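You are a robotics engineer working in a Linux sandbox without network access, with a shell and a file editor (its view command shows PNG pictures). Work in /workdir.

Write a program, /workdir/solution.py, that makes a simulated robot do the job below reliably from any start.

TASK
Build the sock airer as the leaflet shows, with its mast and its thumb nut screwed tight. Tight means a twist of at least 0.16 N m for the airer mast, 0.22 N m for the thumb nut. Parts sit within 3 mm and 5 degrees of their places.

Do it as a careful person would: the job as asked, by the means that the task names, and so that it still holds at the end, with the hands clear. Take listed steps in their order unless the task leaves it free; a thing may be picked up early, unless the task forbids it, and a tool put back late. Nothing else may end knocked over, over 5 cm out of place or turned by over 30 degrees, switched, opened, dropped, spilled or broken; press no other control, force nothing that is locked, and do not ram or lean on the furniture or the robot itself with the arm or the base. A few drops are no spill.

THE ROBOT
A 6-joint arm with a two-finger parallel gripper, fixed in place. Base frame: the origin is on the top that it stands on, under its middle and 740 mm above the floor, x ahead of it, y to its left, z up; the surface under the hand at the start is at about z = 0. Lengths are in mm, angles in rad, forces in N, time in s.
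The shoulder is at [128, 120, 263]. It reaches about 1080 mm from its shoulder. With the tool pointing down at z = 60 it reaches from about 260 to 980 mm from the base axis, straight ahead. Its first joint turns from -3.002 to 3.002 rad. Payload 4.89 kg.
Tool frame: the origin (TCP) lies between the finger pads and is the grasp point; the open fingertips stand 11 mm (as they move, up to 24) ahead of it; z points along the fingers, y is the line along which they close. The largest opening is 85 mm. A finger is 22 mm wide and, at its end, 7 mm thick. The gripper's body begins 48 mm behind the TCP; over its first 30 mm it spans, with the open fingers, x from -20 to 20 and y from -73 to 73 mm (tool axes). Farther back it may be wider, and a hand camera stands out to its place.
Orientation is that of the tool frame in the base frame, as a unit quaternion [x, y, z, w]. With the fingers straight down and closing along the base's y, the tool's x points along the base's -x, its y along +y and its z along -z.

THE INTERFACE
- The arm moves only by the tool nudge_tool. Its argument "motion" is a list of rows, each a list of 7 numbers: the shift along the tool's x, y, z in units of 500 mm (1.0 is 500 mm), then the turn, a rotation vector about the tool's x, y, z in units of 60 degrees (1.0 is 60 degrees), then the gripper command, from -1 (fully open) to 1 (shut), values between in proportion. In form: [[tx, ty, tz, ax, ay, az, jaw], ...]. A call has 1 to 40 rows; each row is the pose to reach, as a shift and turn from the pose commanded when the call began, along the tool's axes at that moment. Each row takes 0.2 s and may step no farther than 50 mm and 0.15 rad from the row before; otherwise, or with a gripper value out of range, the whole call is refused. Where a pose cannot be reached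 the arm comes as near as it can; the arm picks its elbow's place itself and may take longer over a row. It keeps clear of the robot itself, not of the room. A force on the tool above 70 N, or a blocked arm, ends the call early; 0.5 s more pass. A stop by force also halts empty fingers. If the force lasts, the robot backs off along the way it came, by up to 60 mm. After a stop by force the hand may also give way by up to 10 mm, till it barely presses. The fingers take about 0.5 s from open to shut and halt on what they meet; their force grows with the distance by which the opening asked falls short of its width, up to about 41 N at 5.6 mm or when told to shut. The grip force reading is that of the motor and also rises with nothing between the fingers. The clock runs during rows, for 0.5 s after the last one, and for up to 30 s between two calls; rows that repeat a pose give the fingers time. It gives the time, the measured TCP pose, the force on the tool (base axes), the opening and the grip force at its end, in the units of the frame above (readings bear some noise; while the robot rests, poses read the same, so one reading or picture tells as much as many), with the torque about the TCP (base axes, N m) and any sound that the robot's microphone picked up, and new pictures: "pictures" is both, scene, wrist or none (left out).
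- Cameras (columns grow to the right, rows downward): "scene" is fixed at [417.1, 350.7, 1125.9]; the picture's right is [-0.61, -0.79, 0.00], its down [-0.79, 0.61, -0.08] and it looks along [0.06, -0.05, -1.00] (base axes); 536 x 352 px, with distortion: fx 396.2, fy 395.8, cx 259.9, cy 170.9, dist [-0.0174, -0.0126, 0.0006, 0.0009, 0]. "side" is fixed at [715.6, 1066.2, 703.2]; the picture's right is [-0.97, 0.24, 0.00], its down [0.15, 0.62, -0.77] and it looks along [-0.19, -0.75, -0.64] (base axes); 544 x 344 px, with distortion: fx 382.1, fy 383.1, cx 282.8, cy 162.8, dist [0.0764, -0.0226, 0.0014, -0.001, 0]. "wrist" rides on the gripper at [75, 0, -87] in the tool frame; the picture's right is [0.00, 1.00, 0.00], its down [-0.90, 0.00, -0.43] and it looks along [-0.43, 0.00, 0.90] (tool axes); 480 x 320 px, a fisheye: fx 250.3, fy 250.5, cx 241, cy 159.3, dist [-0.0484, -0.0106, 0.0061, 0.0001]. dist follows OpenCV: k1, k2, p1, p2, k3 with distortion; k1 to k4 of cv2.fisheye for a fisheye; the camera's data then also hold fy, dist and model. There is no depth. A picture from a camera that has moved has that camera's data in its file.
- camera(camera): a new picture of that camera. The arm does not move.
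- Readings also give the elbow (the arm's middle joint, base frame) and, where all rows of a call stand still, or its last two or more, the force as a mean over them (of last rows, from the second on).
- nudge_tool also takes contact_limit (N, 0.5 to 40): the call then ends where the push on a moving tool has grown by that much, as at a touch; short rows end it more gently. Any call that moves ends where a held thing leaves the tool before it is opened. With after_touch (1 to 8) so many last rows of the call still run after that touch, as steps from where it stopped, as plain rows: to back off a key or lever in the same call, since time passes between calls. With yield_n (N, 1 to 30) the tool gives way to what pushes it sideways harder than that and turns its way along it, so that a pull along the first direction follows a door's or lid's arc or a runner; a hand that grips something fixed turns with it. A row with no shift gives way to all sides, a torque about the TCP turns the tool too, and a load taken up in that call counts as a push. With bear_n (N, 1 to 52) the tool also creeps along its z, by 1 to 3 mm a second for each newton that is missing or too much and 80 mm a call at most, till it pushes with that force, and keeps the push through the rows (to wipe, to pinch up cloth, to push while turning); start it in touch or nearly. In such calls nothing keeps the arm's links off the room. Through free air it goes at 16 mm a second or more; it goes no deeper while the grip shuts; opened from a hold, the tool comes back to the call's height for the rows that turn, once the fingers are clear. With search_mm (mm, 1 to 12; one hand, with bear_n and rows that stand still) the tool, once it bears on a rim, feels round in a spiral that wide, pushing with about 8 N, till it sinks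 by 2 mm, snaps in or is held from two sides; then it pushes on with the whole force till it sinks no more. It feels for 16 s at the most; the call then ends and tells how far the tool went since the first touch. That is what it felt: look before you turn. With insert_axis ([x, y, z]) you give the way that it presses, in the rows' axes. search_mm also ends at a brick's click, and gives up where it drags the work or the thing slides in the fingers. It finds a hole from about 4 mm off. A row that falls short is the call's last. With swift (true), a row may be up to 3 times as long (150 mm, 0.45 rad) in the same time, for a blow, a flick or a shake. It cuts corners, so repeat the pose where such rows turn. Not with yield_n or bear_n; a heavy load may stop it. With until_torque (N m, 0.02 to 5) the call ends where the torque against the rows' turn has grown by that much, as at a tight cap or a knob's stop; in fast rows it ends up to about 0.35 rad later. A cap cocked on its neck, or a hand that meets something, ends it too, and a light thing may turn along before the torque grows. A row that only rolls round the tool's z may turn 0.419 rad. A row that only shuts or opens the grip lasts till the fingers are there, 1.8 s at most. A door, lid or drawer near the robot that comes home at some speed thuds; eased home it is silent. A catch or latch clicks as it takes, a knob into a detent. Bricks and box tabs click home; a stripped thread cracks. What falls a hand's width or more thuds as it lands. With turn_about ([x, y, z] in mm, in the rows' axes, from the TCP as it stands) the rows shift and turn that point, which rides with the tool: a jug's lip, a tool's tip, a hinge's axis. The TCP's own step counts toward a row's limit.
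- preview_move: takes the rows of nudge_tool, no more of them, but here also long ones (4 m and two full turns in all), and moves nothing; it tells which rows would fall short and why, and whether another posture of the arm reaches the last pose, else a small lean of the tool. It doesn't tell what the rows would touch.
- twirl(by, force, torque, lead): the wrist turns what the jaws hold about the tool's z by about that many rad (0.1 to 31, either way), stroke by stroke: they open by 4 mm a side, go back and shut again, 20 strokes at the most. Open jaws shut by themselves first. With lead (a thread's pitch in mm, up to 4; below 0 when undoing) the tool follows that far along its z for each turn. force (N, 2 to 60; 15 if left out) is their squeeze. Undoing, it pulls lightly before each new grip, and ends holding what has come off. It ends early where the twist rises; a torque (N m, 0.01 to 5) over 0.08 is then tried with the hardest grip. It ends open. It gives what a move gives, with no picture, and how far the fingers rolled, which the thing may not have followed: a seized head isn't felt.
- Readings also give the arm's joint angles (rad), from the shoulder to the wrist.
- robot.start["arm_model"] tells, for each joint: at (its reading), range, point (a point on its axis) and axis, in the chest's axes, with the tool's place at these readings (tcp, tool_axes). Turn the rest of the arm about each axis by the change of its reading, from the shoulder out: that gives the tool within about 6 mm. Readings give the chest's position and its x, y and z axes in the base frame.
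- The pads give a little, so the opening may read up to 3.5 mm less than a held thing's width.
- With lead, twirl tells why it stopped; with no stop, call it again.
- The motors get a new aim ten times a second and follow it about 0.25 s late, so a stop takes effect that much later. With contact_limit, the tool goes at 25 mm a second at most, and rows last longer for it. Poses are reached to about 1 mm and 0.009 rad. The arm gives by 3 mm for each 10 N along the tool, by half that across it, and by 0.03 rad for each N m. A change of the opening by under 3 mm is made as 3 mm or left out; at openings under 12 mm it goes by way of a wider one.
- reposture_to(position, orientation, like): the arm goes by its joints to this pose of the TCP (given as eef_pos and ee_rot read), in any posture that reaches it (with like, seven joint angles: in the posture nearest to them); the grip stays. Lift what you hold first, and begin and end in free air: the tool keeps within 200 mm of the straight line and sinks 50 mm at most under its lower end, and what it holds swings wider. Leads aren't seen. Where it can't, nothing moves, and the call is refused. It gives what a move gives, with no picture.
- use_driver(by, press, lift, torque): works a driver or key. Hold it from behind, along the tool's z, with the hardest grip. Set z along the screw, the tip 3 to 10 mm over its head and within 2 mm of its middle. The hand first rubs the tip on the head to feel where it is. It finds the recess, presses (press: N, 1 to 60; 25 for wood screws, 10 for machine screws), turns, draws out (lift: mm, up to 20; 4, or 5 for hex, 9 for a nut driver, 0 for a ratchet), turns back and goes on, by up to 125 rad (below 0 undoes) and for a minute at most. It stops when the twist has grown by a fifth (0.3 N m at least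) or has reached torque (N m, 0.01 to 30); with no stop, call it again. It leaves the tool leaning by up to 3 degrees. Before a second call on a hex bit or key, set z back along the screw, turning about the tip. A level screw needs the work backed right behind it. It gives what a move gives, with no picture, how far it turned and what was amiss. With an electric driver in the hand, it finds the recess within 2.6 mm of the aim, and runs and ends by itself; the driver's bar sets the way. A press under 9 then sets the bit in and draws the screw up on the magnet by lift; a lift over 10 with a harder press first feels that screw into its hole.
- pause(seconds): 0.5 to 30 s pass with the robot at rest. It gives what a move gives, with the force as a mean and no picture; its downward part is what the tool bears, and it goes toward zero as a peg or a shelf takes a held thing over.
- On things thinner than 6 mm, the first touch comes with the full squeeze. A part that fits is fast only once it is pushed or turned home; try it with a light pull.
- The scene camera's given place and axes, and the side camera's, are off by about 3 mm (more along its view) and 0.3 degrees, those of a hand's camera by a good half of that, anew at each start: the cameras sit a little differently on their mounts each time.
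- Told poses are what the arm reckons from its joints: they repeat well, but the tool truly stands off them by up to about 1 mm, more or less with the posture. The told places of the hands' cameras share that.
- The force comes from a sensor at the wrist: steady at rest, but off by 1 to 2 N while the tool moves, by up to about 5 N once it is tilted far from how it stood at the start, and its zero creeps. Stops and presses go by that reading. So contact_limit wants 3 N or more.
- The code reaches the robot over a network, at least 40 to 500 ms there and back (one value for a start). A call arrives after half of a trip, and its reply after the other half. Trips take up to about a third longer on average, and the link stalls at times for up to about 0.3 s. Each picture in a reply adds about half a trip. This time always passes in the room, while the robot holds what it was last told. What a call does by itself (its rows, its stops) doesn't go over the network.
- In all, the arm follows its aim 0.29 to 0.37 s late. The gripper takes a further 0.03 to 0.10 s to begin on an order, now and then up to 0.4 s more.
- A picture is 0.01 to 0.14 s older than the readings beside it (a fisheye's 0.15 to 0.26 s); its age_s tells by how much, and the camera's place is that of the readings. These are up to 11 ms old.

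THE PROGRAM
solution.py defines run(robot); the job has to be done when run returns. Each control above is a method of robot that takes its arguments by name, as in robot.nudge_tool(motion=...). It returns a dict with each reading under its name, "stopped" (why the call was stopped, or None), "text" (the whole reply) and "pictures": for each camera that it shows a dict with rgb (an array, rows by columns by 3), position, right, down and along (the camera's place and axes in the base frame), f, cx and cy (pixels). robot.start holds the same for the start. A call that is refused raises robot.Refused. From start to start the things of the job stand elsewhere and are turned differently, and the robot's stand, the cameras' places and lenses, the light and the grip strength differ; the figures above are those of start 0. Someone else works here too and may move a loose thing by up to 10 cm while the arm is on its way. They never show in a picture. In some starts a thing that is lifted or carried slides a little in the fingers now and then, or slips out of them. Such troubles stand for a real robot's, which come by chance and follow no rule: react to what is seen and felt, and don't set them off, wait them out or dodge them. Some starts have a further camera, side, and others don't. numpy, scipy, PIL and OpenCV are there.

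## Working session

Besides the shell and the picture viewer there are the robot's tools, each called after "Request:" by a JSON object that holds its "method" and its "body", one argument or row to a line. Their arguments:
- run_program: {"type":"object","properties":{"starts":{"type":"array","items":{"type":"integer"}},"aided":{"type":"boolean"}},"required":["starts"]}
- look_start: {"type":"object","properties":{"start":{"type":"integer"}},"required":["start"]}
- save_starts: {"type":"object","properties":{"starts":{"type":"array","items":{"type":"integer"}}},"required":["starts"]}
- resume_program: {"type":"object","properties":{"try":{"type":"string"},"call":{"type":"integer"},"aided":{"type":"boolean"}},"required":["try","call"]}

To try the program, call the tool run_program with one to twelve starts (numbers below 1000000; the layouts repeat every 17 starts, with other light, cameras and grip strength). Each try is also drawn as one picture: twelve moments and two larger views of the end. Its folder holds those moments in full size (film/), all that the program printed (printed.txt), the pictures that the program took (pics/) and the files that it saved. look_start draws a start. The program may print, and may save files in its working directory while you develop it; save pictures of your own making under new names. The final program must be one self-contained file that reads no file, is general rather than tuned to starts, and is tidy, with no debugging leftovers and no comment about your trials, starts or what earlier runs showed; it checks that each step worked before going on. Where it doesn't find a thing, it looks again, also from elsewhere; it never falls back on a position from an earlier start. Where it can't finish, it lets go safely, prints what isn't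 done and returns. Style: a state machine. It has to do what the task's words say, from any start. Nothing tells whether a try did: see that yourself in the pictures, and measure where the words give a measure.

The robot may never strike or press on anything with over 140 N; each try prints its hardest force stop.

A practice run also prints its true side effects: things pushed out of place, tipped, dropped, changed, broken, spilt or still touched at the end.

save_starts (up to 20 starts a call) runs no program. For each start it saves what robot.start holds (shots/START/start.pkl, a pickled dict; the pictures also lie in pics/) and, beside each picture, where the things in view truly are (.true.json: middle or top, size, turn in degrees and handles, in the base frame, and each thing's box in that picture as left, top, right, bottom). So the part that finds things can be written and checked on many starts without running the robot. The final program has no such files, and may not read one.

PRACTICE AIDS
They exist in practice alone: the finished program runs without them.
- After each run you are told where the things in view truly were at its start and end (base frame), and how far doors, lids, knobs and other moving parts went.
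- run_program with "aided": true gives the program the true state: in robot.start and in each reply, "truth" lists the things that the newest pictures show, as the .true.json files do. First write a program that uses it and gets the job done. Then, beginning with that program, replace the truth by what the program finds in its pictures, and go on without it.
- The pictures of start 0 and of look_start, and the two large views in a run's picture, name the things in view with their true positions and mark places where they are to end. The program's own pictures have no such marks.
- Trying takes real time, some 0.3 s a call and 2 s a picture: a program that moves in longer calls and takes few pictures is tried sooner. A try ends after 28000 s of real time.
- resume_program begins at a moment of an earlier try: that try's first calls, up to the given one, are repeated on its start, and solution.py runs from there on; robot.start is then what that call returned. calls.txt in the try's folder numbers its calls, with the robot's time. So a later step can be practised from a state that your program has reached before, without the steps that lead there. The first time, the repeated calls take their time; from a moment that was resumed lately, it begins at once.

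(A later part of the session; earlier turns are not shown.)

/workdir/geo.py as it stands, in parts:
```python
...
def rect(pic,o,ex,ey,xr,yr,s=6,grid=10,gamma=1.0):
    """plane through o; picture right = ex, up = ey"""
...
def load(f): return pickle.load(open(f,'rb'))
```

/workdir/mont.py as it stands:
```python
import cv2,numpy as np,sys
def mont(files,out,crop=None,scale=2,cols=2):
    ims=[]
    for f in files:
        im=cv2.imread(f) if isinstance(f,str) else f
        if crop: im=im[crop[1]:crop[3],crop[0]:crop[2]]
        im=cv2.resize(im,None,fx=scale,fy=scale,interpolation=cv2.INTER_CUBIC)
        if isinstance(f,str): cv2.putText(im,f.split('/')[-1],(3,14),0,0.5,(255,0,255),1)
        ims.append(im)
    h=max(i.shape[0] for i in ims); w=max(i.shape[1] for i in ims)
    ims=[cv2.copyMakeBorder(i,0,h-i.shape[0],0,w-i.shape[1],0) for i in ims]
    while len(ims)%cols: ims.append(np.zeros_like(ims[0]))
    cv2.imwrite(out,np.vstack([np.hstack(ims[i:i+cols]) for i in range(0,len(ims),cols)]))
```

View /workdir/v/a.png

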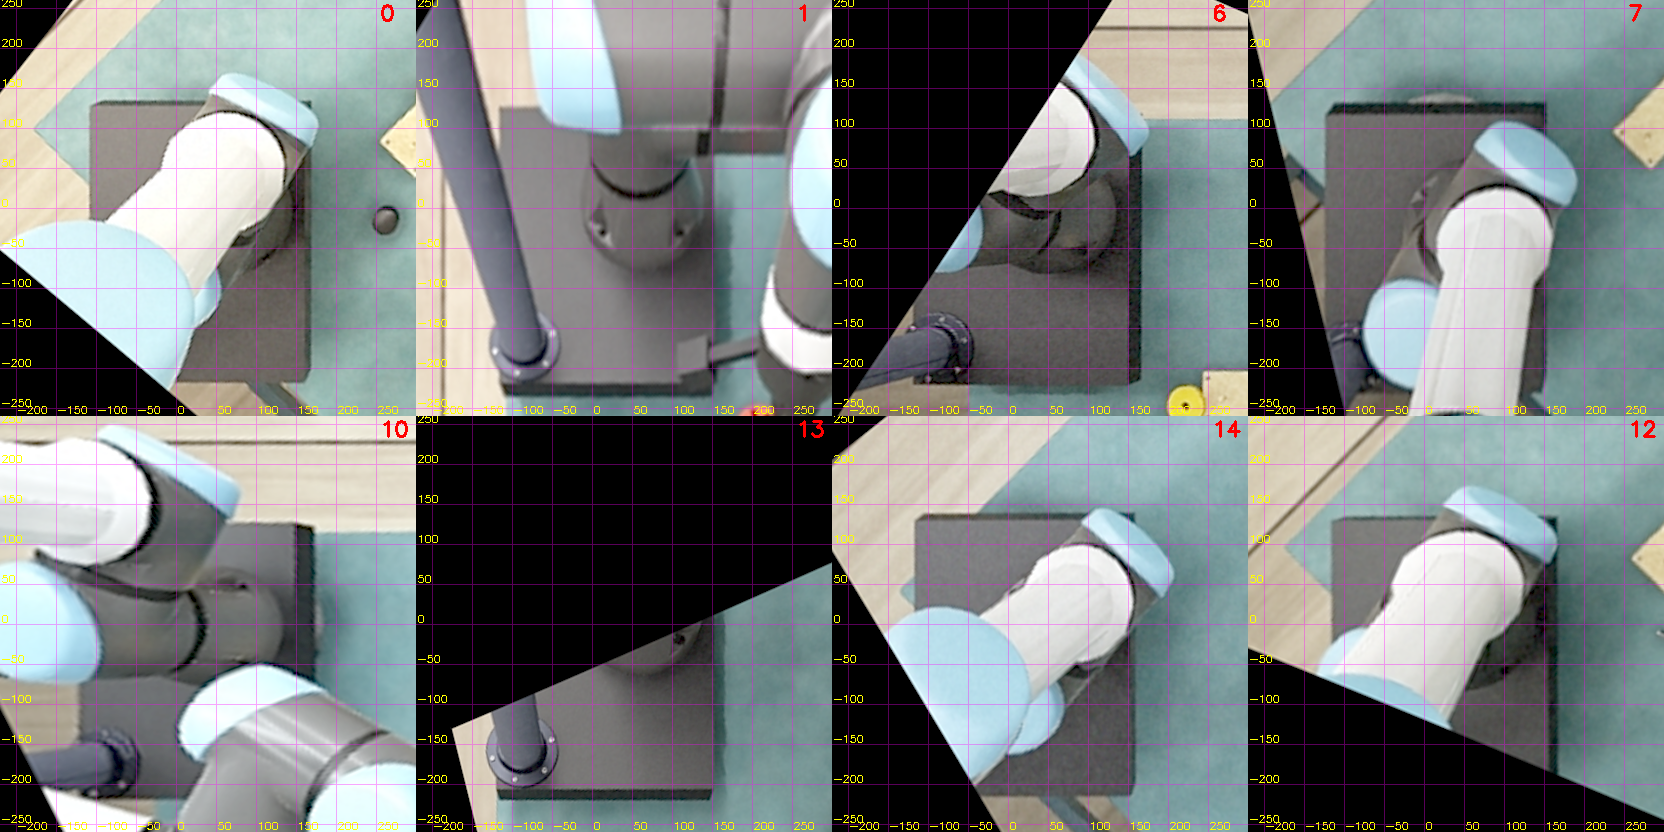

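```bash
cd /workdir; mkdir -p src
cat > src/kin.py <<'EOF'
import math
from dataclasses import dataclass, field

import cv2
import numpy as np
from scipy import ndimage
from scipy.optimize import least_squares
from scipy.spatial.transform import Rotation

EX, EY, UP = np.eye(3)


# ---------------------------------------------------------------- geometry

def unit(v):
    v = np.asarray(v, float)
    return v / np.linalg.norm(v)


def turn(rotvec):
    return Rotation.from_rotvec(rotvec).as_matrix()


def rotvec(matrix):
    return Rotation.from_matrix(matrix).as_rotvec()


def heading(angle):
    return np.array([math.cos(angle), math.sin(angle), 0.0])


def bearing(v):
    return math.atan2(v[1], v[0])


def wrap(angle, period=2 * math.pi):
    return (angle + period / 2) % period - period / 2


def axes(z, x_hint):
    """Rotation whose z is given and whose x lies as near to x_hint as it can."""
    z = unit(z)
    x = unit(x_hint - z * (x_hint @ z))
    return np.column_stack([x, np.cross(z, x), z])


def pointing_down(yaw, lean=0.0):
    """Tool axes with the camera's side toward yaw, and the hand leant toward that side by lean."""
    return axes(-UP, heading(yaw)) @ turn(-lean * EY)


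class Pose:
    """A rigid transform: place p and axes R."""

    def __init__(self, p=(0.0, 0.0, 0.0), R=np.eye(3)):
        self.p, self.R = np.array(p, float), np.array(R, float)

    def __matmul__(self, other):
        return Pose(self.p + self.R @ other.p, self.R @ other.R)

    def __call__(self, points):
        return np.asarray(points, float) @ self.R.T + self.p

    def inv(self):
        return Pose(-self.R.T @ self.p, self.R.T)

    def shifted(self, by):
        return Pose(self.p + by, self.R)

    def at_height(self, z):
        return Pose((self.p[0], self.p[1], z), self.R)

    def toward(self, other, t):
        return Pose(self.p + t * (other.p - self.p), self.R @ turn(t * rotvec(self.R.T @ other.R)))

    def gap(self, other):
        """Distance and angle to another pose."""
        return np.linalg.norm(other.p - self.p), np.linalg.norm(rotvec(self.R.T @ other.R))


class Kinematics:
    """Closed-form model of the arm, elbow up, in the posture family that it starts in."""

    def __init__(self, start):
        model, used = start["arm_model"], [0, 1, 3, 4, 5, 6]
        point = np.array(model["point"])[used]
        side = np.array(model["axis"][1])
        self.range = np.array(model["range"])[used]
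        self.origin = np.array(start["chest position"]) + point[0]
        flat = point - np.outer(point @ side, side)
        self.upper, self.fore, _, self.wrist = np.linalg.norm(np.diff(flat[1:], axis=0), axis=1)[[0, 1, 2, 3]]
        self.offset = (point[5] - point[0]) @ side
        self.wrist = math.sqrt(np.sum((flat[5] - flat[4]) ** 2) - ((point[5] - point[4]) @ model["axis"][6]) ** 2)
        self.tool = (np.array(model["tcp"]) - point[4]) @ model["axis"][6]

    def chain(self, q):
        """The tool's pose, and the shoulder, elbow and three wrist points."""
        out, side = heading(q[0]), heading(q[0] + math.pi / 2)
        elbow = self.origin + self.upper * (math.sin(q[1]) * out + math.cos(q[1]) * UP)
        wrist1 = elbow + self.fore * (math.sin(q[1] + q[2]) * out + math.cos(q[1] + q[2]) * UP)
        pitch = q[1] + q[2] - q[3]
        link = math.cos(pitch) * out - math.sin(pitch) * UP
        wrist2 = wrist1 + self.offset * side
        wrist3 = wrist2 + self.wrist * link
        z = math.cos(q[4]) * side - math.sin(q[4]) * (math.sin(pitch) * out + math.cos(pitch) * UP)
        x = -link * math.cos(q[5]) - np.cross(z, link) * math.sin(q[5])
        pose = Pose(wrist3 + self.tool * z, np.column_stack([x, np.cross(z, x), z]))
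        return pose, (self.origin, elbow, wrist1, wrist2, wrist3)

    def solve(self, pose):
        """Joint angles for a pose, or None where it is out of reach or near a limit."""
        z = pose.R[:, 2]
        centre = pose.p - self.tool * z - self.origin
        radius = math.hypot(centre[0], centre[1])
        if radius < self.offset + 40:
            return None
        q0 = bearing(centre) - math.asin(self.offset / radius)
        out, side = heading(q0), heading(q0 + math.pi / 2)
        q4 = math.acos(np.clip(z @ side, -1, 1))
        pitch = math.atan2(-z @ out, -z[2])
        link = math.cos(pitch) * out - math.sin(pitch) * UP
        wrist1 = centre - self.wrist * link
        a, b = wrist1 @ out, wrist1[2]
        bend = (a * a + b * b - self.upper ** 2 - self.fore ** 2) / (2 * self.upper * self.fore)
        if abs(bend) >= 1:
            return None
        q2 = math.acos(bend)
        q1 = math.atan2(a, b) - math.atan2(self.fore * math.sin(q2), self.upper + self.fore * bend)
        x = pose.R[:, 0]
        q = np.array([q0, q1, q2, q1 + q2 - pitch, q4, math.atan2(-np.cross(z, link) @ x, -link @ x)])
        inside = np.all(q > self.range[:, 0] + 0.06) and np.all(q < self.range[:, 1] - 0.06)
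        return q if inside and q2 > 0.25 and math.sin(q4) > 0.3 else None
EOF
cat > src/x_arm.py <<'EOF'

import pickle
class Arm:
    def __init__(self, robot):
        self.robot = robot; self.kin = Kinematics(robot.start); self.opening = 85.0
        self.read(robot.start); self.n=0
    def read(self, reply):
        self.reply = reply
        self.pose = Pose(reply["eef_pos"], Rotation.from_quat(reply["ee_rot"]).as_matrix())
        self.q = np.array(reply["joint angles"])[[0, 1, 3, 4, 5, 6]]
        self.force=np.array(reply['contact_force']); self.width=reply['gripper_width']
        return reply
    def rows(self, poses):
        home = self.pose.inv(); jaw = 1 - self.opening / 42.5
        return [[*map(float, (home @ p).p / 500), *map(float, rotvec((home @ p).R) / (math.pi / 3)), float(jaw)] for p in poses]
    def follow(self, path, step=45, hold=1, **options):
        poses, last = [], self.pose
        for goal in path:
            d, a = last.gap(goal); n = max(1, math.ceil(d / step), math.ceil(a / 0.13))
            poses += [last.toward(goal, (i + 1) / n) for i in range(n)]; last = goal
        poses += [last] * hold
        while poses:
            n=min(len(poses),40)
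            for i in range(n):
                if self.pose.gap(poses[i])[1]>2.5: n=i; break
            self.read(self.robot.nudge_tool(motion=self.rows(poses[:n]), **options)); poses = poses[n:]
            if self.reply["stopped"]:
                print('STOP', self.reply['stopped']); return False
        return True
    def settle(self, goal, tol=0.2, verbose=False):
        for _ in range(4):
            d, a = self.pose.gap(goal)
            if verbose: print('   err', (self.pose.p-goal.p).round(2), round(a,4))
            if d < tol and a < 0.003: return
            self.follow([goal])
    def travel(self, goal, z=260):
        a, b = self.pose.at_height(max(z, self.pose.p[2])), goal.at_height(max(z, goal.p[2]))
        qa, qb = self.kin.solve(a), self.kin.solve(b)
        mid = [self.kin.chain(qa + (qb - qa) * t)[0] for t in np.linspace(0, 1, 8)[1:-1]] if qa is not None and qb is not None else []
        if not mid: print('no IK', qa, qb)
        return self.follow([a] + mid + [b, goal])
    def grip(self, opening):
        self.opening = opening
        self.read(self.robot.nudge_tool(motion=self.rows([self.pose]*2)))
    def snap(self, name, cam='wrist'):
        o = self.read(self.robot.camera(camera=cam)); pic = o['pictures'][cam]
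        pickle.dump((pic, self.pose.p, self.pose.R, o.get('truth'), self.width), open(f'{name}.pkl', 'wb'))
        cv2.imwrite(f'{name}.png', pic['rgb'][:, :, ::-1]); return pic
    def say(self, tag):
        r=self.reply; print(tag, 'p', r['eef_pos'], 'F', r['contact_force'], 'T', r['torque'], 'w', r['gripper_width'], r['gripper_force'], 'q', self.q.round(2))
def truth(reply,name):
    return [t for t in reply['truth'] if t['name']==name]
EOF
cat > ex3.py <<'EOF'
def run(robot):
    a=Arm(robot); k=a.kin
    print(k.origin,k.upper,k.fore,k.offset,k.wrist,k.tool, k.solve(a.pose), a.q, k.chain(a.q)[0].gap(a.pose))
    g=Pose([560,430,45],pointing_down(math.pi))
    a.travel(g); a.settle(g,verbose=True)
    for w in (85,70,58,50,41,34,26,18,8,0):
        a.grip(w); a.snap(f'open{w}')
        a.follow([g.at_height(5)],contact_limit=4,step=3); a.say(f'touch {w}')
        if w==85: print(a.reply['text'])
        a.follow([g.at_height(32)])
    a.grip(85)
    c=np.array([713,552,24.])
    for i,(yaw,h) in enumerate([(180,50),(180,110),(120,50),(120,110),(240,50),(240,110),(300,50),(300,110),(60,50),(60,110)]):
        R=pointing_down(math.radians(yaw)); g=Pose(c+[0,0,h]-R@np.array([35,0,0]),R)
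        a.travel(g,z=100); a.settle(g,verbose=True); a.say('cal'); print(k.chain(a.q)[0].gap(a.pose))
        a.snap(f'cal{i}')
        print('  after',a.pose.p-g.p)
EOF
cat src/kin.py src/x_arm.py ex3.py > solution.py
```

```text
(no output)
```

Request:
{"method": "run_program", "body": {
  "starts": [2],
  "aided": true
}}

```text
start 2: the program crashed; ended at 13 s after 7 calls; force stops 0; side effects: none; picture: runs/004_start2/film.png
truly, at the start (base frame, mm): airer foot middle [681.0, 213.0, 25.0], turned 77.0 degrees; drip dish middle [439.0, 309.0, 11.0], turned -110.0 degrees; slotted crown middle [713.0, 552.0, 12.0], turned -4.0 degrees; airer arm middle [879.0, 361.0, 34.0], turned -45.0 degrees; airer arm middle [849.0, 332.0, 34.0], turned -45.0 degrees; airer arm middle [820.0, 302.0, 34.0], turned -45.0 degrees; airer arm middle [511.0, -6.0, 34.0], turned -45.0 degrees; airer arm middle [482.0, -36.0, 34.0], turned -45.0 degrees; airer arm middle [452.0, -66.0, 34.0], turned -45.0 degrees; locking disc middle [618.0, 44.0, 4.0], turned -134.0 degrees; airer mast middle [457.0, 98.0, 15.0], turned -136.0 degrees; thumb nut middle [337.0, 205.0, 13.0], turned -46.0 degrees; wool rinse flask cap middle [512.0, -330.0, 177.0], turned -133.0 degrees; wool rinse flask middle [512.0, -330.0, 93.0], turned -133.0 degrees; washing line carton middle [419.0, -424.0, 40.0], turned -133.0 degrees; sock airer leaflet middle [807.0, 3.0, 133.0], turned -134.0 degrees
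truly, at the end (base frame, mm): airer foot middle [681.0, 213.0, 25.0], turned 77.0 degrees; drip dish middle [439.0, 309.0, 11.0], turned -110.0 degrees; slotted crown middle [713.0, 552.0, 12.0], turned -4.0 degrees; airer arm middle [879.0, 361.0, 34.0], turned -45.0 degrees; airer arm middle [849.0, 332.0, 34.0], turned -45.0 degrees; airer arm middle [820.0, 302.0, 34.0], turned -45.0 degrees; airer arm middle [511.0, -6.0, 34.0], turned -45.0 degrees; airer arm middle [482.0, -36.0, 34.0], turned -45.0 degrees; airer arm middle [452.0, -66.0, 34.0], turned -45.0 degrees; locking disc middle [618.0, 44.0, 4.0], turned -134.0 degrees; airer mast middle [457.0, 98.0, 15.0], turned -136.0 degrees; thumb nut middle [337.0, 205.0, 13.0], turned -46.0 degrees
[ 59.9   0.  263.1] 425.0663023629794 392.0621118442072 134.03630999999996 100.03452033136334 242.05298 [-0.71386694  0.15855656  1.72250274  1.87823791  1.570597   -0.71586722] [-0.714  0.157  1.723  1.88   1.571 -0.716] (np.float64(0.8177416489138889), np.float64(0.0028500010922496975))
   err [ 0.7  0.2 -0.8] 0.0028
   err [ 0.  -0.6  0.3] 0.0028
   err [0.5 0.1 0.3] 0.0028
   err [0. 0. 0.] 0.0102
Traceback (most recent call last):
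  File "solution.py", line 191, in run
    a.grip(w); a.snap(f'open{w}')
               ~~~~~~^^^^^^^^^^^^
  File "solution.py", line 178, in snap
    o = self.read(self.robot.camera(camera=cam)); pic = o['pictures'][cam]
  File "solution.py", line 141, in read
    self.pose = Pose(reply["eef_pos"], Rotation.from_quat(reply["ee_rot"]).as_matrix())
                     ~~~~~^^^^^^^^^^^
KeyError: 'eef_pos'
```

```bash
cd /workdir; sed -i "s/o = self.read(self.robot.camera(camera=cam)); pic/o = self.robot.camera(camera=cam); pic/" src/x_arm.py
cat > ex4.py <<'EOF'
def run(robot):
    a=Arm(robot); k=a.kin
    g=Pose([560,430,45],pointing_down(math.pi))
    a.travel(g)
    def rep(tag):
        pic=a.reply['pictures'].get('wrist') if a.reply.get('pictures') else None
        s=''
        if pic: s=str((pic['position']-g([75,0,-87])).round(2))+str((g.R.T@pic['along']).round(4))
        print(tag,(a.pose.p-g.p).round(2),(rotvec(g.R.T@a.pose.R)*1000).round(1),a.force,s)
    rep('arr')
    for i in range(2): a.read(robot.pause(seconds=0.5)); rep('pause')
    for i in range(3): a.read(robot.nudge_tool(motion=[[0,0,0,0,0,0,-1]]*2,pictures='wrist')); rep('noop')
    for d in (0.2,0.2,0.2,0.2,0.5,0.5,-0.2,-0.2,-0.2,-0.5,-0.5,1,-1,2,-2):
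        a.read(robot.nudge_tool(motion=[[-d/500,0,0,0,0,0,-1]]*2,pictures='wrist')); rep('x %.1f'%d)
    for d in (0.2,0.2,0.2,0.5,0.5,-0.2,-0.2,-0.2,-0.5,-0.5):
        a.read(robot.nudge_tool(motion=[[0,d/500,0,0,0,0,-1]]*2)); rep('y %.1f'%d)
    for d in (20,-20,20,-20,20,-20):
        a.read(robot.nudge_tool(motion=[[0,0,-d/500,0,0,0,-1]]*2)); rep('z %.1f'%d)
    for d in (20,-20,20,-20):
        a.read(robot.nudge_tool(motion=[[0,0,-d/500,0,0,0,-1]]*6)); rep('z long %.1f'%d)
EOF
cat src/kin.py src/x_arm.py ex4.py > solution.py
```

```text
(no output)
```

Request:
{"method": "run_program", "body": {
  "starts": [2]
}}

```text
start 2: the program ran to its end; ended at 64 s after 41 calls; force stops 0; side effects: none; picture: runs/005_start2/film.png
truly, at the start (base frame, mm): airer foot middle [681.0, 213.0, 25.0], turned 77.0 degrees; drip dish middle [439.0, 309.0, 11.0], turned -110.0 degrees; slotted crown middle [713.0, 552.0, 12.0], turned -4.0 degrees; airer arm middle [879.0, 361.0, 34.0], turned -45.0 degrees; airer arm middle [849.0, 332.0, 34.0], turned -45.0 degrees; airer arm middle [820.0, 302.0, 34.0], turned -45.0 degrees; airer arm middle [511.0, -6.0, 34.0], turned -45.0 degrees; airer arm middle [482.0, -36.0, 34.0], turned -45.0 degrees; airer arm middle [452.0, -66.0, 34.0], turned -45.0 degrees; locking disc middle [618.0, 44.0, 4.0], turned -134.0 degrees; airer mast middle [457.0, 98.0, 15.0], turned -136.0 degrees; thumb nut middle [337.0, 205.0, 13.0], turned -46.0 degrees; wool rinse flask cap middle [512.0, -330.0, 177.0], turned -133.0 degrees; wool rinse flask middle [512.0, -330.0, 93.0], turned -133.0 degrees; washing line carton middle [419.0, -424.0, 40.0], turned -133.0 degrees; sock airer leaflet middle [807.0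, 3.0, 133.0], turned -134.0 degrees
truly, at the end (base frame, mm): airer foot middle [681.0, 213.0, 25.0], turned 77.0 degrees; drip dish middle [439.0, 309.0, 11.0], turned -110.0 degrees; slotted crown middle [713.0, 552.0, 12.0], turned -4.0 degrees; airer arm middle [879.0, 361.0, 34.0], turned -45.0 degrees; airer arm middle [849.0, 332.0, 34.0], turned -45.0 degrees; airer arm middle [820.0, 302.0, 34.0], turned -45.0 degrees; airer arm middle [511.0, -6.0, 34.0], turned -45.0 degrees; airer arm middle [482.0, -36.0, 34.0], turned -45.0 degrees; airer arm middle [452.0, -66.0, 34.0], turned -45.0 degrees; locking disc middle [618.0, 44.0, 4.0], turned -134.0 degrees; airer mast middle [457.0, 98.0, 15.0], turned -136.0 degrees; thumb nut middle [337.0, 205.0, 13.0], turned -46.0 degrees
.2 [ 1.3 -0.5 -0.8] [ 0.  2. -2.] [-0.6 -0.1  0.1] [ 2.4  0.2 -0.8][-4.298e-01  6.000e-04  9.028e-01]
x 0.2 [ 1.3 -0.5 -0.8] [ 0.  2. -2.] [-0.4 -0.1  0.1] [ 2.3  0.2 -0.8][-4.298e-01  6.000e-04  9.029e-01]
x 0.5 [ 2.   0.2 -0.6] [ 0.  2. -2.] [-0.8 -0.2  0.2] [ 2.9  0.8 -0.9][-4.301e-01  2.000e-04  9.028e-01]
x 0.5 [ 2.   0.2 -0.6] [ 0.  2. -2.] [-0.7 -0.2  0. ] [ 2.9  0.8 -0.9][-4.301e-01  3.000e-04  9.027e-01]
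x -0.2 [ 2.   0.2 -0.6] [ 0.  2. -2.] [-0.7  0.1  0.3] [ 2.9  0.8 -0.9][-4.301e-01  3.000e-04  9.028e-01]
x -0.2 [ 2.   0.2 -0.6] [ 0.  2. -2.] [-0.5  0.1  0. ] [ 2.9  0.8 -0.9][-4.301e-01  3.000e-04  9.027e-01]
x -0.2 [ 2.   0.2 -0.6] [ 0.  2. -2.] [-0.8 -0.1  0.1] [ 2.9  0.8 -0.9][-4.301e-01  3.000e-04  9.028e-01]
x -0.5 [ 2.   0.2 -0.6] [ 0.  2. -2.] [-0.8  0.1 -0.1] [ 2.9  0.8 -0.9][-4.301e-01  2.000e-04  9.027e-01]
x -0.5 [ 1.3 -0.6 -0.7] [ 0.  2. -2.] [-0.4  0.   0.1] [ 2.4  0.2 -0.8][-4.301e-01  1.000e-04  9.027e-01]
x 1.0 [ 2.3  0.1 -0.9] [ 0.  2. -2.] [-0.4  0.   0.1] [ 2.8  0.8 -1. ][-4.300e-01  3.000e-04  9.029e-01]
x -1.0 [ 1.2 -0.7 -0.7] [ 0.  2. -2.] [-0.5  0.1  0. ] [ 2.1  0.2 -0.7][-0.4297  0.      0.9029]
x 2.0 [ 2.7 -0.5 -0.7] [ 0.  2. -2.] [-0.5  0.   0.1] [ 3.7  0.1 -0.9][-4.302e-01  1.000e-04  9.028e-01]
x -2.0 [ 1.3 -0.4 -0.5] [ 0.  2. -2.] [-0.1  0.2  0.1] [ 2.1  0.4 -0.8][-4.302e-01  2.000e-04  9.027e-01]
y 0.2 [ 1.3 -0.4 -0.5] [ 0.  2. -2.] [-0.1  0.2 -0.2] 
y 0.2 [ 0.7  0.2 -0.7] [ 0.  2. -2.] [-0.3  0.  -0.1] 
y 0.2 [ 0.8  0.1 -0.7] [ 0.  2. -2.] [-0.3 -0.3  0. ] 
y 0.5 [ 1.4  0.9 -0.7] [ 0.  2. -2.] [-0.4 -0.4 -0.3] 
y 0.5 [ 1.4  0.9 -0.7] [ 0.  2. -2.] [-0.3  0.1 -0.3] 
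y -0.2 [ 1.4  0.9 -0.7] [ 0.  2. -2.] [-0.6 -0.2 -0.3] 
y -0.2 [ 1.4  0.9 -0.7] [ 0.  2. -2.] [-0.4 -0.3 -0.3] 
y -0.2 [ 1.4  0.9 -0.7] [ 0.  2. -2.] [-0.8 -0.2 -0.2] 
y -0.5 [ 0.7  0.3 -0.7] [ 0.  2. -2.] [-0.1 -0.1 -0.1] 
y -0.5 [ 1.3 -0.4 -0.9] [ 0.  2. -2.] [-0.6  0.   0. ] 
z 20.0 [ 1.1 -0.6 19.6] [ 0.  2. -2.] [-0.2 -0.1 -0.2] 
z -20.0 [ 0.9 -0.8 -0.4] [ 0.  2. -2.] [-0.3  0.2  0.4] 
z 20.0 [ 0.6 -0.7 19.5] [ 0.  2. -2.] [-0.5  0.1 -0.6] 
z -20.0 [ 0.8 -0.6 -0.8] [ 0.  2. -2.] [-0.4  0.   0.2] 
z 20.0 [ 1.1 -0.5 19.4] [ 0.  2. -2.] [-0.5  0.2 -0.7] 
z -20.0 [ 1.2 -0.3 -0.7] [ 0.  2. -2.] [-0.5 -0.5  0.5] 
z long 20.0 [ 1.2 -0.4 19.3] [ 0.  2. -2.] [-0.1  0.2 -0.5] 
z long -20.0 [ 0.9 -0.6 -0.6] [ 0.  2. -2.] [-0.2 -0.4  0.2] 
z long 20.0 [ 0.8 -0.5 19.5] [ 0.  2. -2.] [-0.3 -0.3 -0.5] 
z long -20.0 [ 1.  -0.3 -0.5] [ 0.  2. -2.] [-0.3 -0.2  0.3]
```

```bash
cd /workdir; sed -i "s/a.settle(g,verbose=True)/a.settle(g,tol=1.0)/g; s/; a.say('cal'); print(k.chain(a.q)\[0\].gap(a.pose))//; s/        print('  after',a.pose.p-g.p)//; s/^    print(k.origin.*//" ex3.py; cat src/kin.py src/x_arm.py ex3.py > solution.py
```

```text
(no output)
```

Request:
{"method": "run_program", "body": {
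  "starts": [2],
  "aided": true
}}

```text
start 2: the program ran to its end; ended at 139 s after 87 calls; force stops 0; side effects: none; picture: runs/006_start2/film.png
truly, at the start (base frame, mm): airer foot middle [681.0, 213.0, 25.0], turned 77.0 degrees; drip dish middle [439.0, 309.0, 11.0], turned -110.0 degrees; slotted crown middle [713.0, 552.0, 12.0], turned -4.0 degrees; airer arm middle [879.0, 361.0, 34.0], turned -45.0 degrees; airer arm middle [849.0, 332.0, 34.0], turned -45.0 degrees; airer arm middle [820.0, 302.0, 34.0], turned -45.0 degrees; airer arm middle [511.0, -6.0, 34.0], turned -45.0 degrees; airer arm middle [482.0, -36.0, 34.0], turned -45.0 degrees; airer arm middle [452.0, -66.0, 34.0], turned -45.0 degrees; locking disc middle [618.0, 44.0, 4.0], turned -134.0 degrees; airer mast middle [457.0, 98.0, 15.0], turned -136.0 degrees; thumb nut middle [337.0, 205.0, 13.0], turned -46.0 degrees; wool rinse flask cap middle [512.0, -330.0, 177.0], turned -133.0 degrees; wool rinse flask middle [512.0, -330.0, 93.0], turned -133.0 degrees; washing line carton middle [419.0, -424.0, 40.0], turned -133.0 degrees; sock airer leaflet middle [807.0, 3.0, 133.0], turned -134.0 degrees
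truly, at the end (base frame, mm): airer foot middle [681.0, 213.0, 25.0], turned 77.0 degrees; drip dish middle [439.0, 309.0, 11.0], turned -110.0 degrees; slotted crown middle [713.0, 552.0, 12.0], turned -4.0 degrees; airer arm middle [879.0, 361.0, 34.0], turned -45.0 degrees; airer arm middle [849.0, 332.0, 34.0], turned -45.0 degrees; airer arm middle [820.0, 302.0, 34.0], turned -45.0 degrees; airer arm middle [511.0, -6.0, 34.0], turned -45.0 degrees; airer arm middle [482.0, -36.0, 34.0], turned -45.0 degrees; airer arm middle [452.0, -66.0, 34.0], turned -45.0 degrees; locking disc middle [618.0, 44.0, 4.0], turned -134.0 degrees; airer mast middle [457.0, 98.0, 15.0], turned -136.0 degrees; thumb nut middle [337.0, 205.0, 13.0], turned -46.0 degrees
n the row's line, as far along as the tool got
STOP stopped in row 8: the force on the tool changed by as much as was asked; the commanded pose now lies on the row's line, as far along as the tool got
touch 70 p [560.7, 429.7, 16.0] F [-0.8, 0.3, 1.0] T [-0.01, -0.08, 0.03] w 70.5 0.0 q [0.5  0.78 1.68 2.46 1.57 0.5 ]
STOP stopped in row 7: the force on the tool changed by as much as was asked; the commanded pose now lies on the row's line, as far along as the tool got
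touch 58 p [559.4, 430.3, 19.1] F [-0.5, 0.2, 1.2] T [-0.03, -0.05, 0.02] w 58.3 0.1 q [0.51 0.78 1.68 2.46 1.57 0.51]
STOP stopped in row 6: the force on the tool changed by as much as was asked; the commanded pose now lies on the row's line, as far along as the tool got
touch 50 p [560.1, 429.6, 20.8] F [-0.5, 0.4, 1.1] T [-0.04, -0.05, 0.01] w 50.5 0.2 q [0.5  0.78 1.68 2.46 1.57 0.5 ]
STOP stopped in row 5: the force on the tool changed by as much as was asked; the commanded pose now lies on the row's line, as far along as the tool got
touch 41 p [560.3, 429.7, 22.1] F [-0.8, 0.3, 1.1] T [-0.05, -0.09, 0.01] w 41.3 0.0 q [0.5  0.77 1.68 2.45 1.57 0.5 ]
STOP stopped in row 5: the force on the tool changed by as much as was asked; the commanded pose now lies on the row's line, as far along as the tool got
touch 34 p [560.0, 430.6, 22.7] F [0.1, 0.2, 0.8] T [-0.02, -0.01, 0.03] w 34.3 0.0 q [0.51 0.77 1.68 2.45 1.57 0.51]
STOP stopped in row 5: the force on the tool changed by as much as was asked; the commanded pose now lies on the row's line, as far along as the tool got
touch 26 p [560.1, 430.3, 23.5] F [-0.3, 0.1, 0.7] T [-0.03, -0.07, 0.04] w 26.5 0.5 q [0.51 0.77 1.68 2.45 1.57 0.5 ]
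STOP stopped in row 5: the force on the tool changed by as much as was asked; the commanded pose now lies on the row's line, as far along as the tool got
touch 18 p [560.3, 429.7, 23.8] F [-0.2, -0.1, 1.0] T [0.02, -0.01, 0.02] w 18.4 0.0 q [0.5  0.77 1.68 2.45 1.57 0.51]
STOP stopped in row 5: the force on the tool changed by as much as was asked; the commanded pose now lies on the row's line, as far along as the tool got
touch 8 p [559.4, 430.5, 23.8] F [-0.1, 0.1, 0.5] T [-0.02, -0.04, 0.01] w 8.4 0.0 q [0.51 0.77 1.68 2.45 1.57 0.51]
STOP stopped in row 5: the force on the tool changed by as much as was asked; the commanded pose now lies on the row's line, as far along as the tool got
touch 0 p [559.9, 429.5, 23.7] F [-0.1, 0.0, 0.6] T [-0.01, -0.02, 0.02] w 0.0 20.0 q [0.5  0.77 1.68 2.45 1.57 0.5 ]
```

```bash
cd /workdir; head -16 runs/006_start2/printed.txt | cut -c1-220; python3 -c "
from mont import *
d='runs/006_start2/'
mont([d+n+'.png' for n in ['open85','open58','open34','open8','cal0','cal3']],'v/a.png',(80,100,400,320),1.8,3)
"
```

```text
STOP stopped in row 15: the force on the tool changed by as much as was asked; the commanded pose now lies on the row's line, as far along as the tool got
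touch 85 p [559.9, 430.4, 10.4] F [-0.6, 0.0, 1.1] T [-0.02, -0.07, 0.02] w 85.3 0.2 q [0.51 0.8  1.68 2.47 1.57 0.5 ]
time: 13.2
eef_pos: [559.9, 430.4, 10.4]
ee_rot: [-0.001, 1.0, 0.0, -0.001]
contact_force: [-0.6, 0.0, 1.1]
torque: [-0.02, -0.07, 0.02]
gripper_width: 85.3
gripper_force: 0.2
joint angles: [0.506, 0.796, 0.0, 1.677, 2.471, 1.571, 0.504]
elbow: [322.1, 153.2, 559.9]
joints allow a turn about the tool's z of: [2.443, -3.491]
chest position: [-0.1, 0.0, 263.1]
chest axes: [[1.0, 0.0, 0.0], [0.0, 1.0, 0.0], [0.0, 0.0, 1.0]]
stopped in row 15: the force on the tool changed by as much as was asked; the commanded pose now lies on the row's line, as far along as the tool got
STOP stopped in row 8: the force on the tool changed by as much as was asked; the commanded pose now lies on the row's line, as far along as the tool got
```

View /workdir/v/a.png

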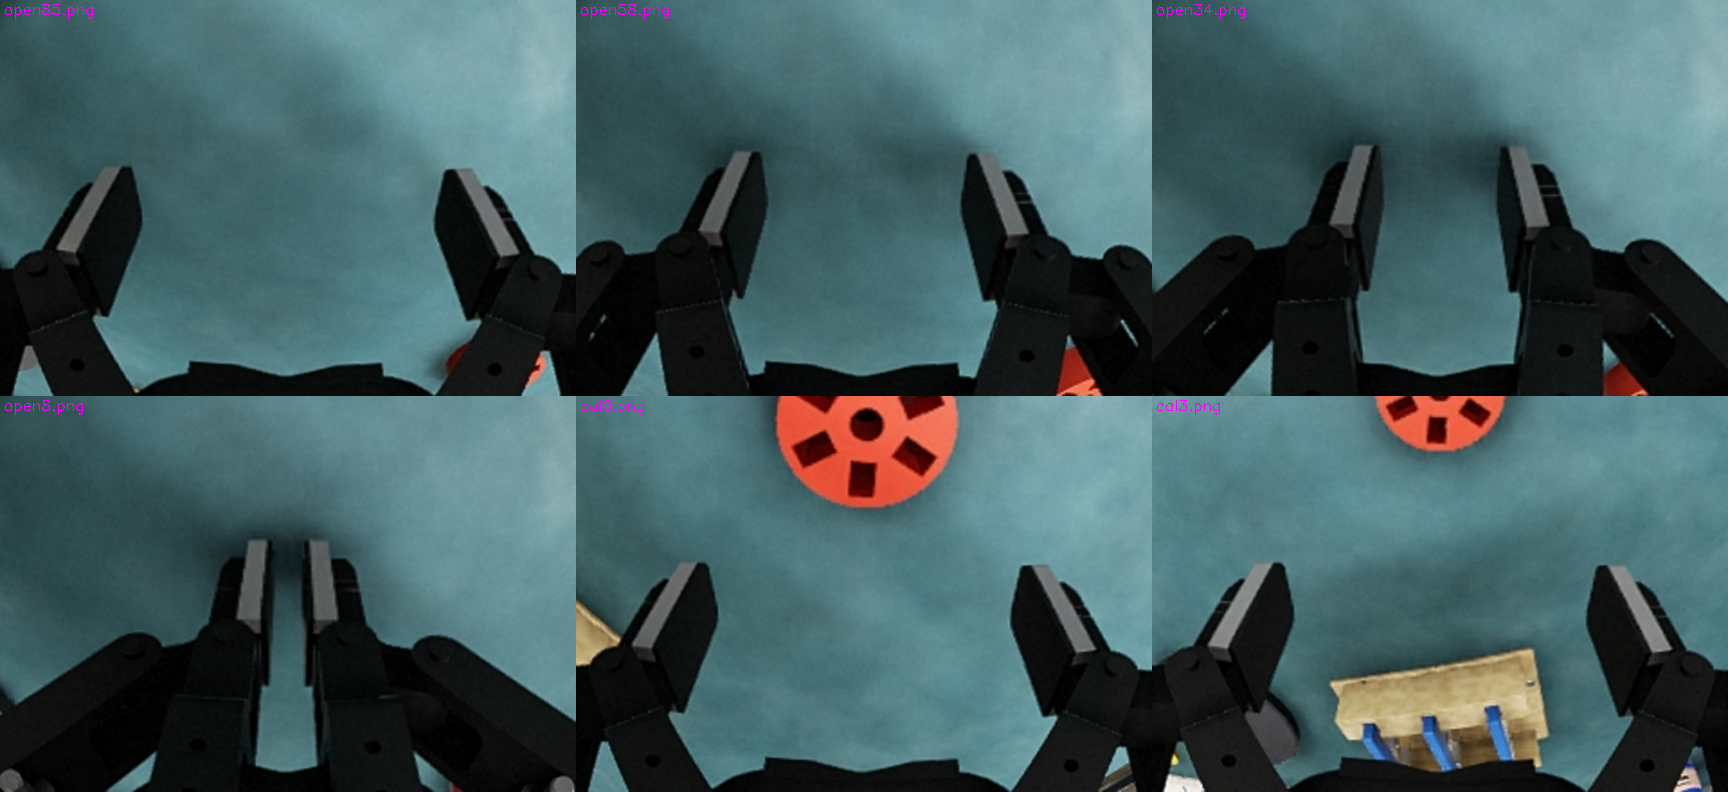

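```bash
cd /workdir
cat > ex5.py <<'EOF'
def tail(a): print('   ',a.reply['text'].split('chest axes')[1].split('\n',1)[-1][:600])
def run(robot):
    a=Arm(robot); k=a.kin
    side=robot.start['pictures']['side']; print(side['position'],side['along'])
    b=bearing(side['right'])
    for i,yaw in enumerate((b,b+math.pi/2)):
        a.travel(Pose([720,520,260],pointing_down(yaw))); a.snap(f'hand{i}','side'); a.snap(f'handtop{i}','scene')
    foot=np.array([681,213,0.]); R=pointing_down(math.pi)
    a.opening=62; g=Pose([439,309,27.5],R); a.travel(g,150); a.settle(g,0.8); a.grip(0); a.say('dish'); a.snap('dish_held')
    a.travel(Pose(foot+[0,0,85],R),100); a.snap('dish_over')
    a.follow([Pose(foot+[0,0,30],R)],contact_limit=5,step=5); a.say('dish down')
    a.grip(62); a.follow([a.pose.at_height(120)]); a.snap('dish_on')
    ax=unit(heading(math.radians(-136))-0.053*UP); c=np.array([457,98,15.])
    mast=Pose(c-97*ax,axes(ax,UP))
    R=axes(unit(-ax*0.707-mast.R[:,0]*0.707),-ax); g=Pose(mast([11,0,75]),R)
    a.opening=34; a.travel(g.shifted(-50*R[:,2]),200); a.snap('mast_pre'); a.follow([g],step=15); a.settle(g,0.8); a.say('at mast'); a.grip(0); a.say('mast'); a.snap('mast_held')
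    held=a.pose.inv()@mast
    a.follow([a.pose.at_height(150)]); a.say('lifted')
    T=Pose(foot+[0,0,70],axes(UP,heading(math.radians(180))))
    g=T@held.inv(); print(g.p,k.solve(g)); a.travel(g,220); a.settle(g,0.8); a.snap('mast_over'); a.snap('mast_over_s','side'); print(truth(a.robot.camera(camera='scene'),'airer mast'))
    a.follow([g.shifted([0,0,-45])],contact_limit=5,step=4); a.say('mast down'); print((a.pose@held).p); a.snap('mast_touch')
EOF
cat src/kin.py src/x_arm.py ex5.py > solution.py
```

```text
(no output)
```

Request:
{"method": "run_program", "body": {
  "starts": [2],
  "aided": true
}}

```text
start 2: the program ran to its end; ended at 63 s after 37 calls; force stops 0; side effects: none; picture: runs/007_start2/film.png
truly, at the start (base frame, mm): airer foot middle [681.0, 213.0, 25.0], turned 77.0 degrees; drip dish middle [439.0, 309.0, 11.0], turned -110.0 degrees; slotted crown middle [713.0, 552.0, 12.0], turned -4.0 degrees; airer arm middle [879.0, 361.0, 34.0], turned -45.0 degrees; airer arm middle [849.0, 332.0, 34.0], turned -45.0 degrees; airer arm middle [820.0, 302.0, 34.0], turned -45.0 degrees; airer arm middle [511.0, -6.0, 34.0], turned -45.0 degrees; airer arm middle [482.0, -36.0, 34.0], turned -45.0 degrees; airer arm middle [452.0, -66.0, 34.0], turned -45.0 degrees; locking disc middle [618.0, 44.0, 4.0], turned -134.0 degrees; airer mast middle [457.0, 98.0, 15.0], turned -136.0 degrees; thumb nut middle [337.0, 205.0, 13.0], turned -46.0 degrees; wool rinse flask cap middle [512.0, -330.0, 177.0], turned -133.0 degrees; wool rinse flask middle [512.0, -330.0, 93.0], turned -133.0 degrees; washing line carton middle [419.0, -424.0, 40.0], turned -133.0 degrees; sock airer leaflet middle [807.0, 3.0, 133.0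], turned -134.0 degrees
truly, at the end (base frame, mm): airer foot middle [681.0, 213.0, 25.0], turned 77.0 degrees; drip dish middle [681.0, 222.0, 43.0], turned -109.0 degrees; slotted crown middle [713.0, 552.0, 12.0], turned -4.0 degrees; airer arm middle [879.0, 361.0, 34.0], turned -45.0 degrees; airer arm middle [849.0, 332.0, 34.0], turned -45.0 degrees; airer arm middle [820.0, 302.0, 34.0], turned -45.0 degrees; airer arm middle [511.0, -6.0, 34.0], turned -45.0 degrees; airer arm middle [482.0, -36.0, 34.0], turned -45.0 degrees; airer arm middle [452.0, -66.0, 34.0], turned -45.0 degrees; locking disc middle [618.0, 44.0, 4.0], turned -134.0 degrees; airer mast middle [457.0, 98.0, 15.0], turned -136.0 degrees; thumb nut middle [337.0, 205.0, 13.0], turned -46.0 degrees; sock airer leaflet middle [807.0, 3.0, 133.0], turned -134.0 degrees
[ 748.1 1547.7 1184.2] [-0.0711 -0.7633 -0.6421]
dish p [439.6, 307.5, 28.4] F [-0.2, -0.1, 0.5] T [-0.02, -0.01, -0.02] w 7.6 25.1 q [0.4  0.53 2.2  2.73 1.57 0.4 ]
STOP stopped in row 3: the force on the tool changed by as much as was asked; the commanded pose now lies on the row's line, as far along as the tool got
dish down p [681.2, 213.3, 78.8] F [0.0, 0.4, 0.7] T [-0.04, 0.0, 0.01] w 7.6 24.9 q [0.13 0.67 1.68 2.35 1.57 0.13]
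at mast p [445.5, 87.2, 198.5] F [-1.2, -0.7, -2.3] T [0.23, -0.21, 0.01] w 34.3 0.1 q [-0.69 -0.21  2.78  2.69  0.74  1.74]
mast p [445.5, 87.2, 198.5] F [-1.2, -0.8, -2.2] T [0.23, -0.21, 0.02] w 0.0 18.0 q [-0.69 -0.21  2.78  2.69  0.74  1.74]
lifted p [445.5, 87.2, 198.5] F [-1.0, -0.7, -2.3] T [0.22, -0.18, 0.03] w 0.0 17.8 q [-0.69 -0.21  2.78  2.69  0.74  1.74]
[496.92229577 212.78029858 173.04073984] [0.27287626 0.37868621 2.54569413 3.68880697 1.76582044 0.19984772]
[{'name': 'airer mast', 'centre': [457.0, 98.0, 15.0], 'size': [40.0, 40.0, 194.0], 'yaw': -136.0, 'tilt': 93, 'foot_top_z': [-10.0, 40.0]}]
mast down p [496.5, 212.6, 127.9] F [-0.5, -1.6, -0.1] T [0.12, -0.03, 0.2] w 0.0 17.6 q [0.28 0.56 2.54 3.86 1.77 0.21]
[680.11710879 211.42086171  24.04716893]
```

```bash
cd /workdir; python3 -c "
from mont import *; from geo import *
d='runs/007_start2/'
ims=[cv2.imread(d+n+'.png') for n in ['dish_held','dish_over','dish_on']]
r=[]
for n in ['hand0','hand1','handtop0']:
    pic,p,R,T,w=load(d+n+'.pkl')
    if n=='hand0': r.append(rect(pic,p,R[:,0],-R[:,2],(-120,120),(-30,290),1.5,20))
    if n=='hand1': r.append(rect(pic,p,R[:,1],-R[:,2],(-120,120),(-30,290),1.5,20))
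    if n=='handtop0': r.append(rect(pic,p-R[:,2]*90,R[:,0],-R[:,1],(-160,160),(-160,160),1.5,20))
mont(ims+r,'v/a.png',None,1,3)
"
```

```text
(no output)
```

View /workdir/v/a.png

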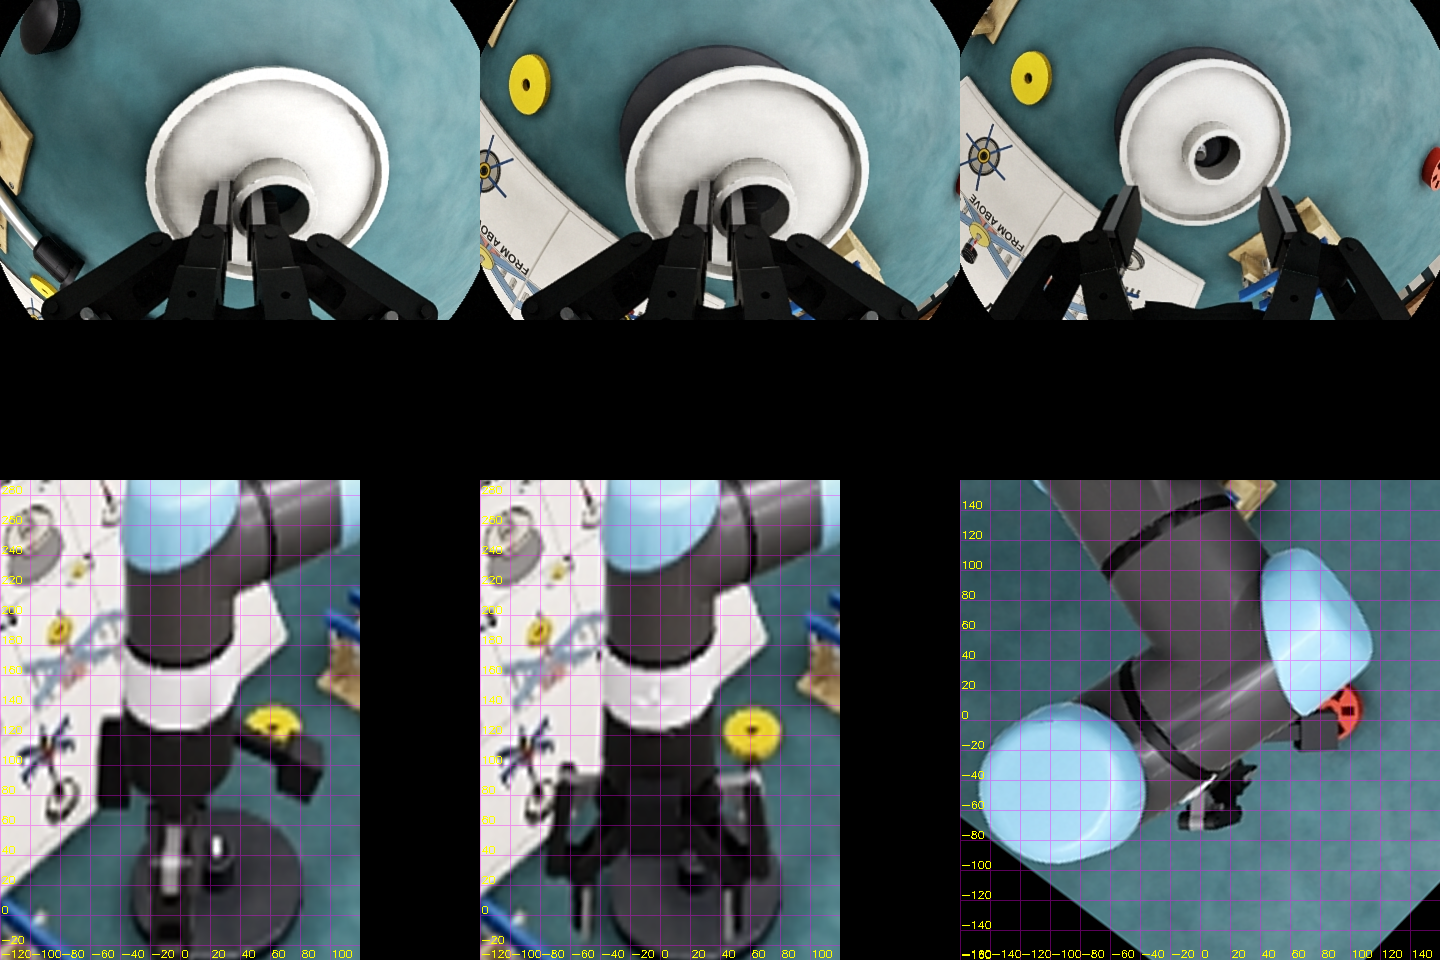

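```bash
cd /workdir; python3 -c "
from mont import *; from geo import *
import glob
d='runs/007_start2/'
for n in ['hand0','handtop1','dish_held','dish_over']:
    pic,p,R,T,w=load(d+n+'.pkl'); print(n,[t for t in T if 'dish' in t['name']])
print(sorted(glob.glob(d+'film/*')))
mont(sorted(glob.glob(d+'film/*'))[1:7],'v/a.png',None,1,3)
"; cat runs/007_start2/calls.txt | head -16
```

```text
hand0 [{'name': 'drip dish', 'centre': [439.0, 309.0, 11.0], 'size': [132.0, 132.0, 22.0], 'yaw': -110.0, 'tilt': 0, 'foot_top_z': [0.0, 22.0]}]
handtop1 [{'name': 'drip dish', 'centre': [439.0, 309.0, 11.0], 'size': [132.0, 132.0, 22.0], 'yaw': -110.0, 'tilt': 0, 'foot_top_z': [0.0, 22.0]}]
dish_held [{'name': 'drip dish', 'centre': [440.0, 324.0, 11.0], 'size': [132.0, 132.0, 22.0], 'yaw': -108.0, 'tilt': 0, 'foot_top_z': [0.0, 22.0]}]
dish_over [{'name': 'drip dish', 'centre': [682.0, 230.0, 67.0], 'size': [132.0, 132.0, 22.0], 'yaw': -108.0, 'tilt': 0, 'foot_top_z': [56.0, 78.0]}]
['runs/007_start2/film/00_0s.png', 'runs/007_start2/film/01_6s.png', 'runs/007_start2/film/02_7s.png', 'runs/007_start2/film/03_12s.png', 'runs/007_start2/film/04_18s.png', 'runs/007_start2/film/05_24s.png', 'runs/007_start2/film/06_36s.png', 'runs/007_start2/film/07_42s.png', 'runs/007_start2/film/08_50s.png', 'runs/007_start2/film/09_56s.png', 'runs/007_start2/film/10_59s.png', 'runs/007_start2/film/11_63s.png']
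1 6.0 s nudge_tool
2 6.3 s camera
3 6.7 s camera
4 11.2 s nudge_tool
5 11.4 s camera
6 11.9 s camera
7 17.6 s nudge_tool
8 18.9 s nudge_tool
9 20.9 s nudge_tool
10 21.2 s camera
11 24.4 s nudge_tool
12 24.8 s camera
13 26.4 s nudge_tool
14 28.5 s nudge_tool
15 29.8 s nudge_tool
16 30.1 s camera
```

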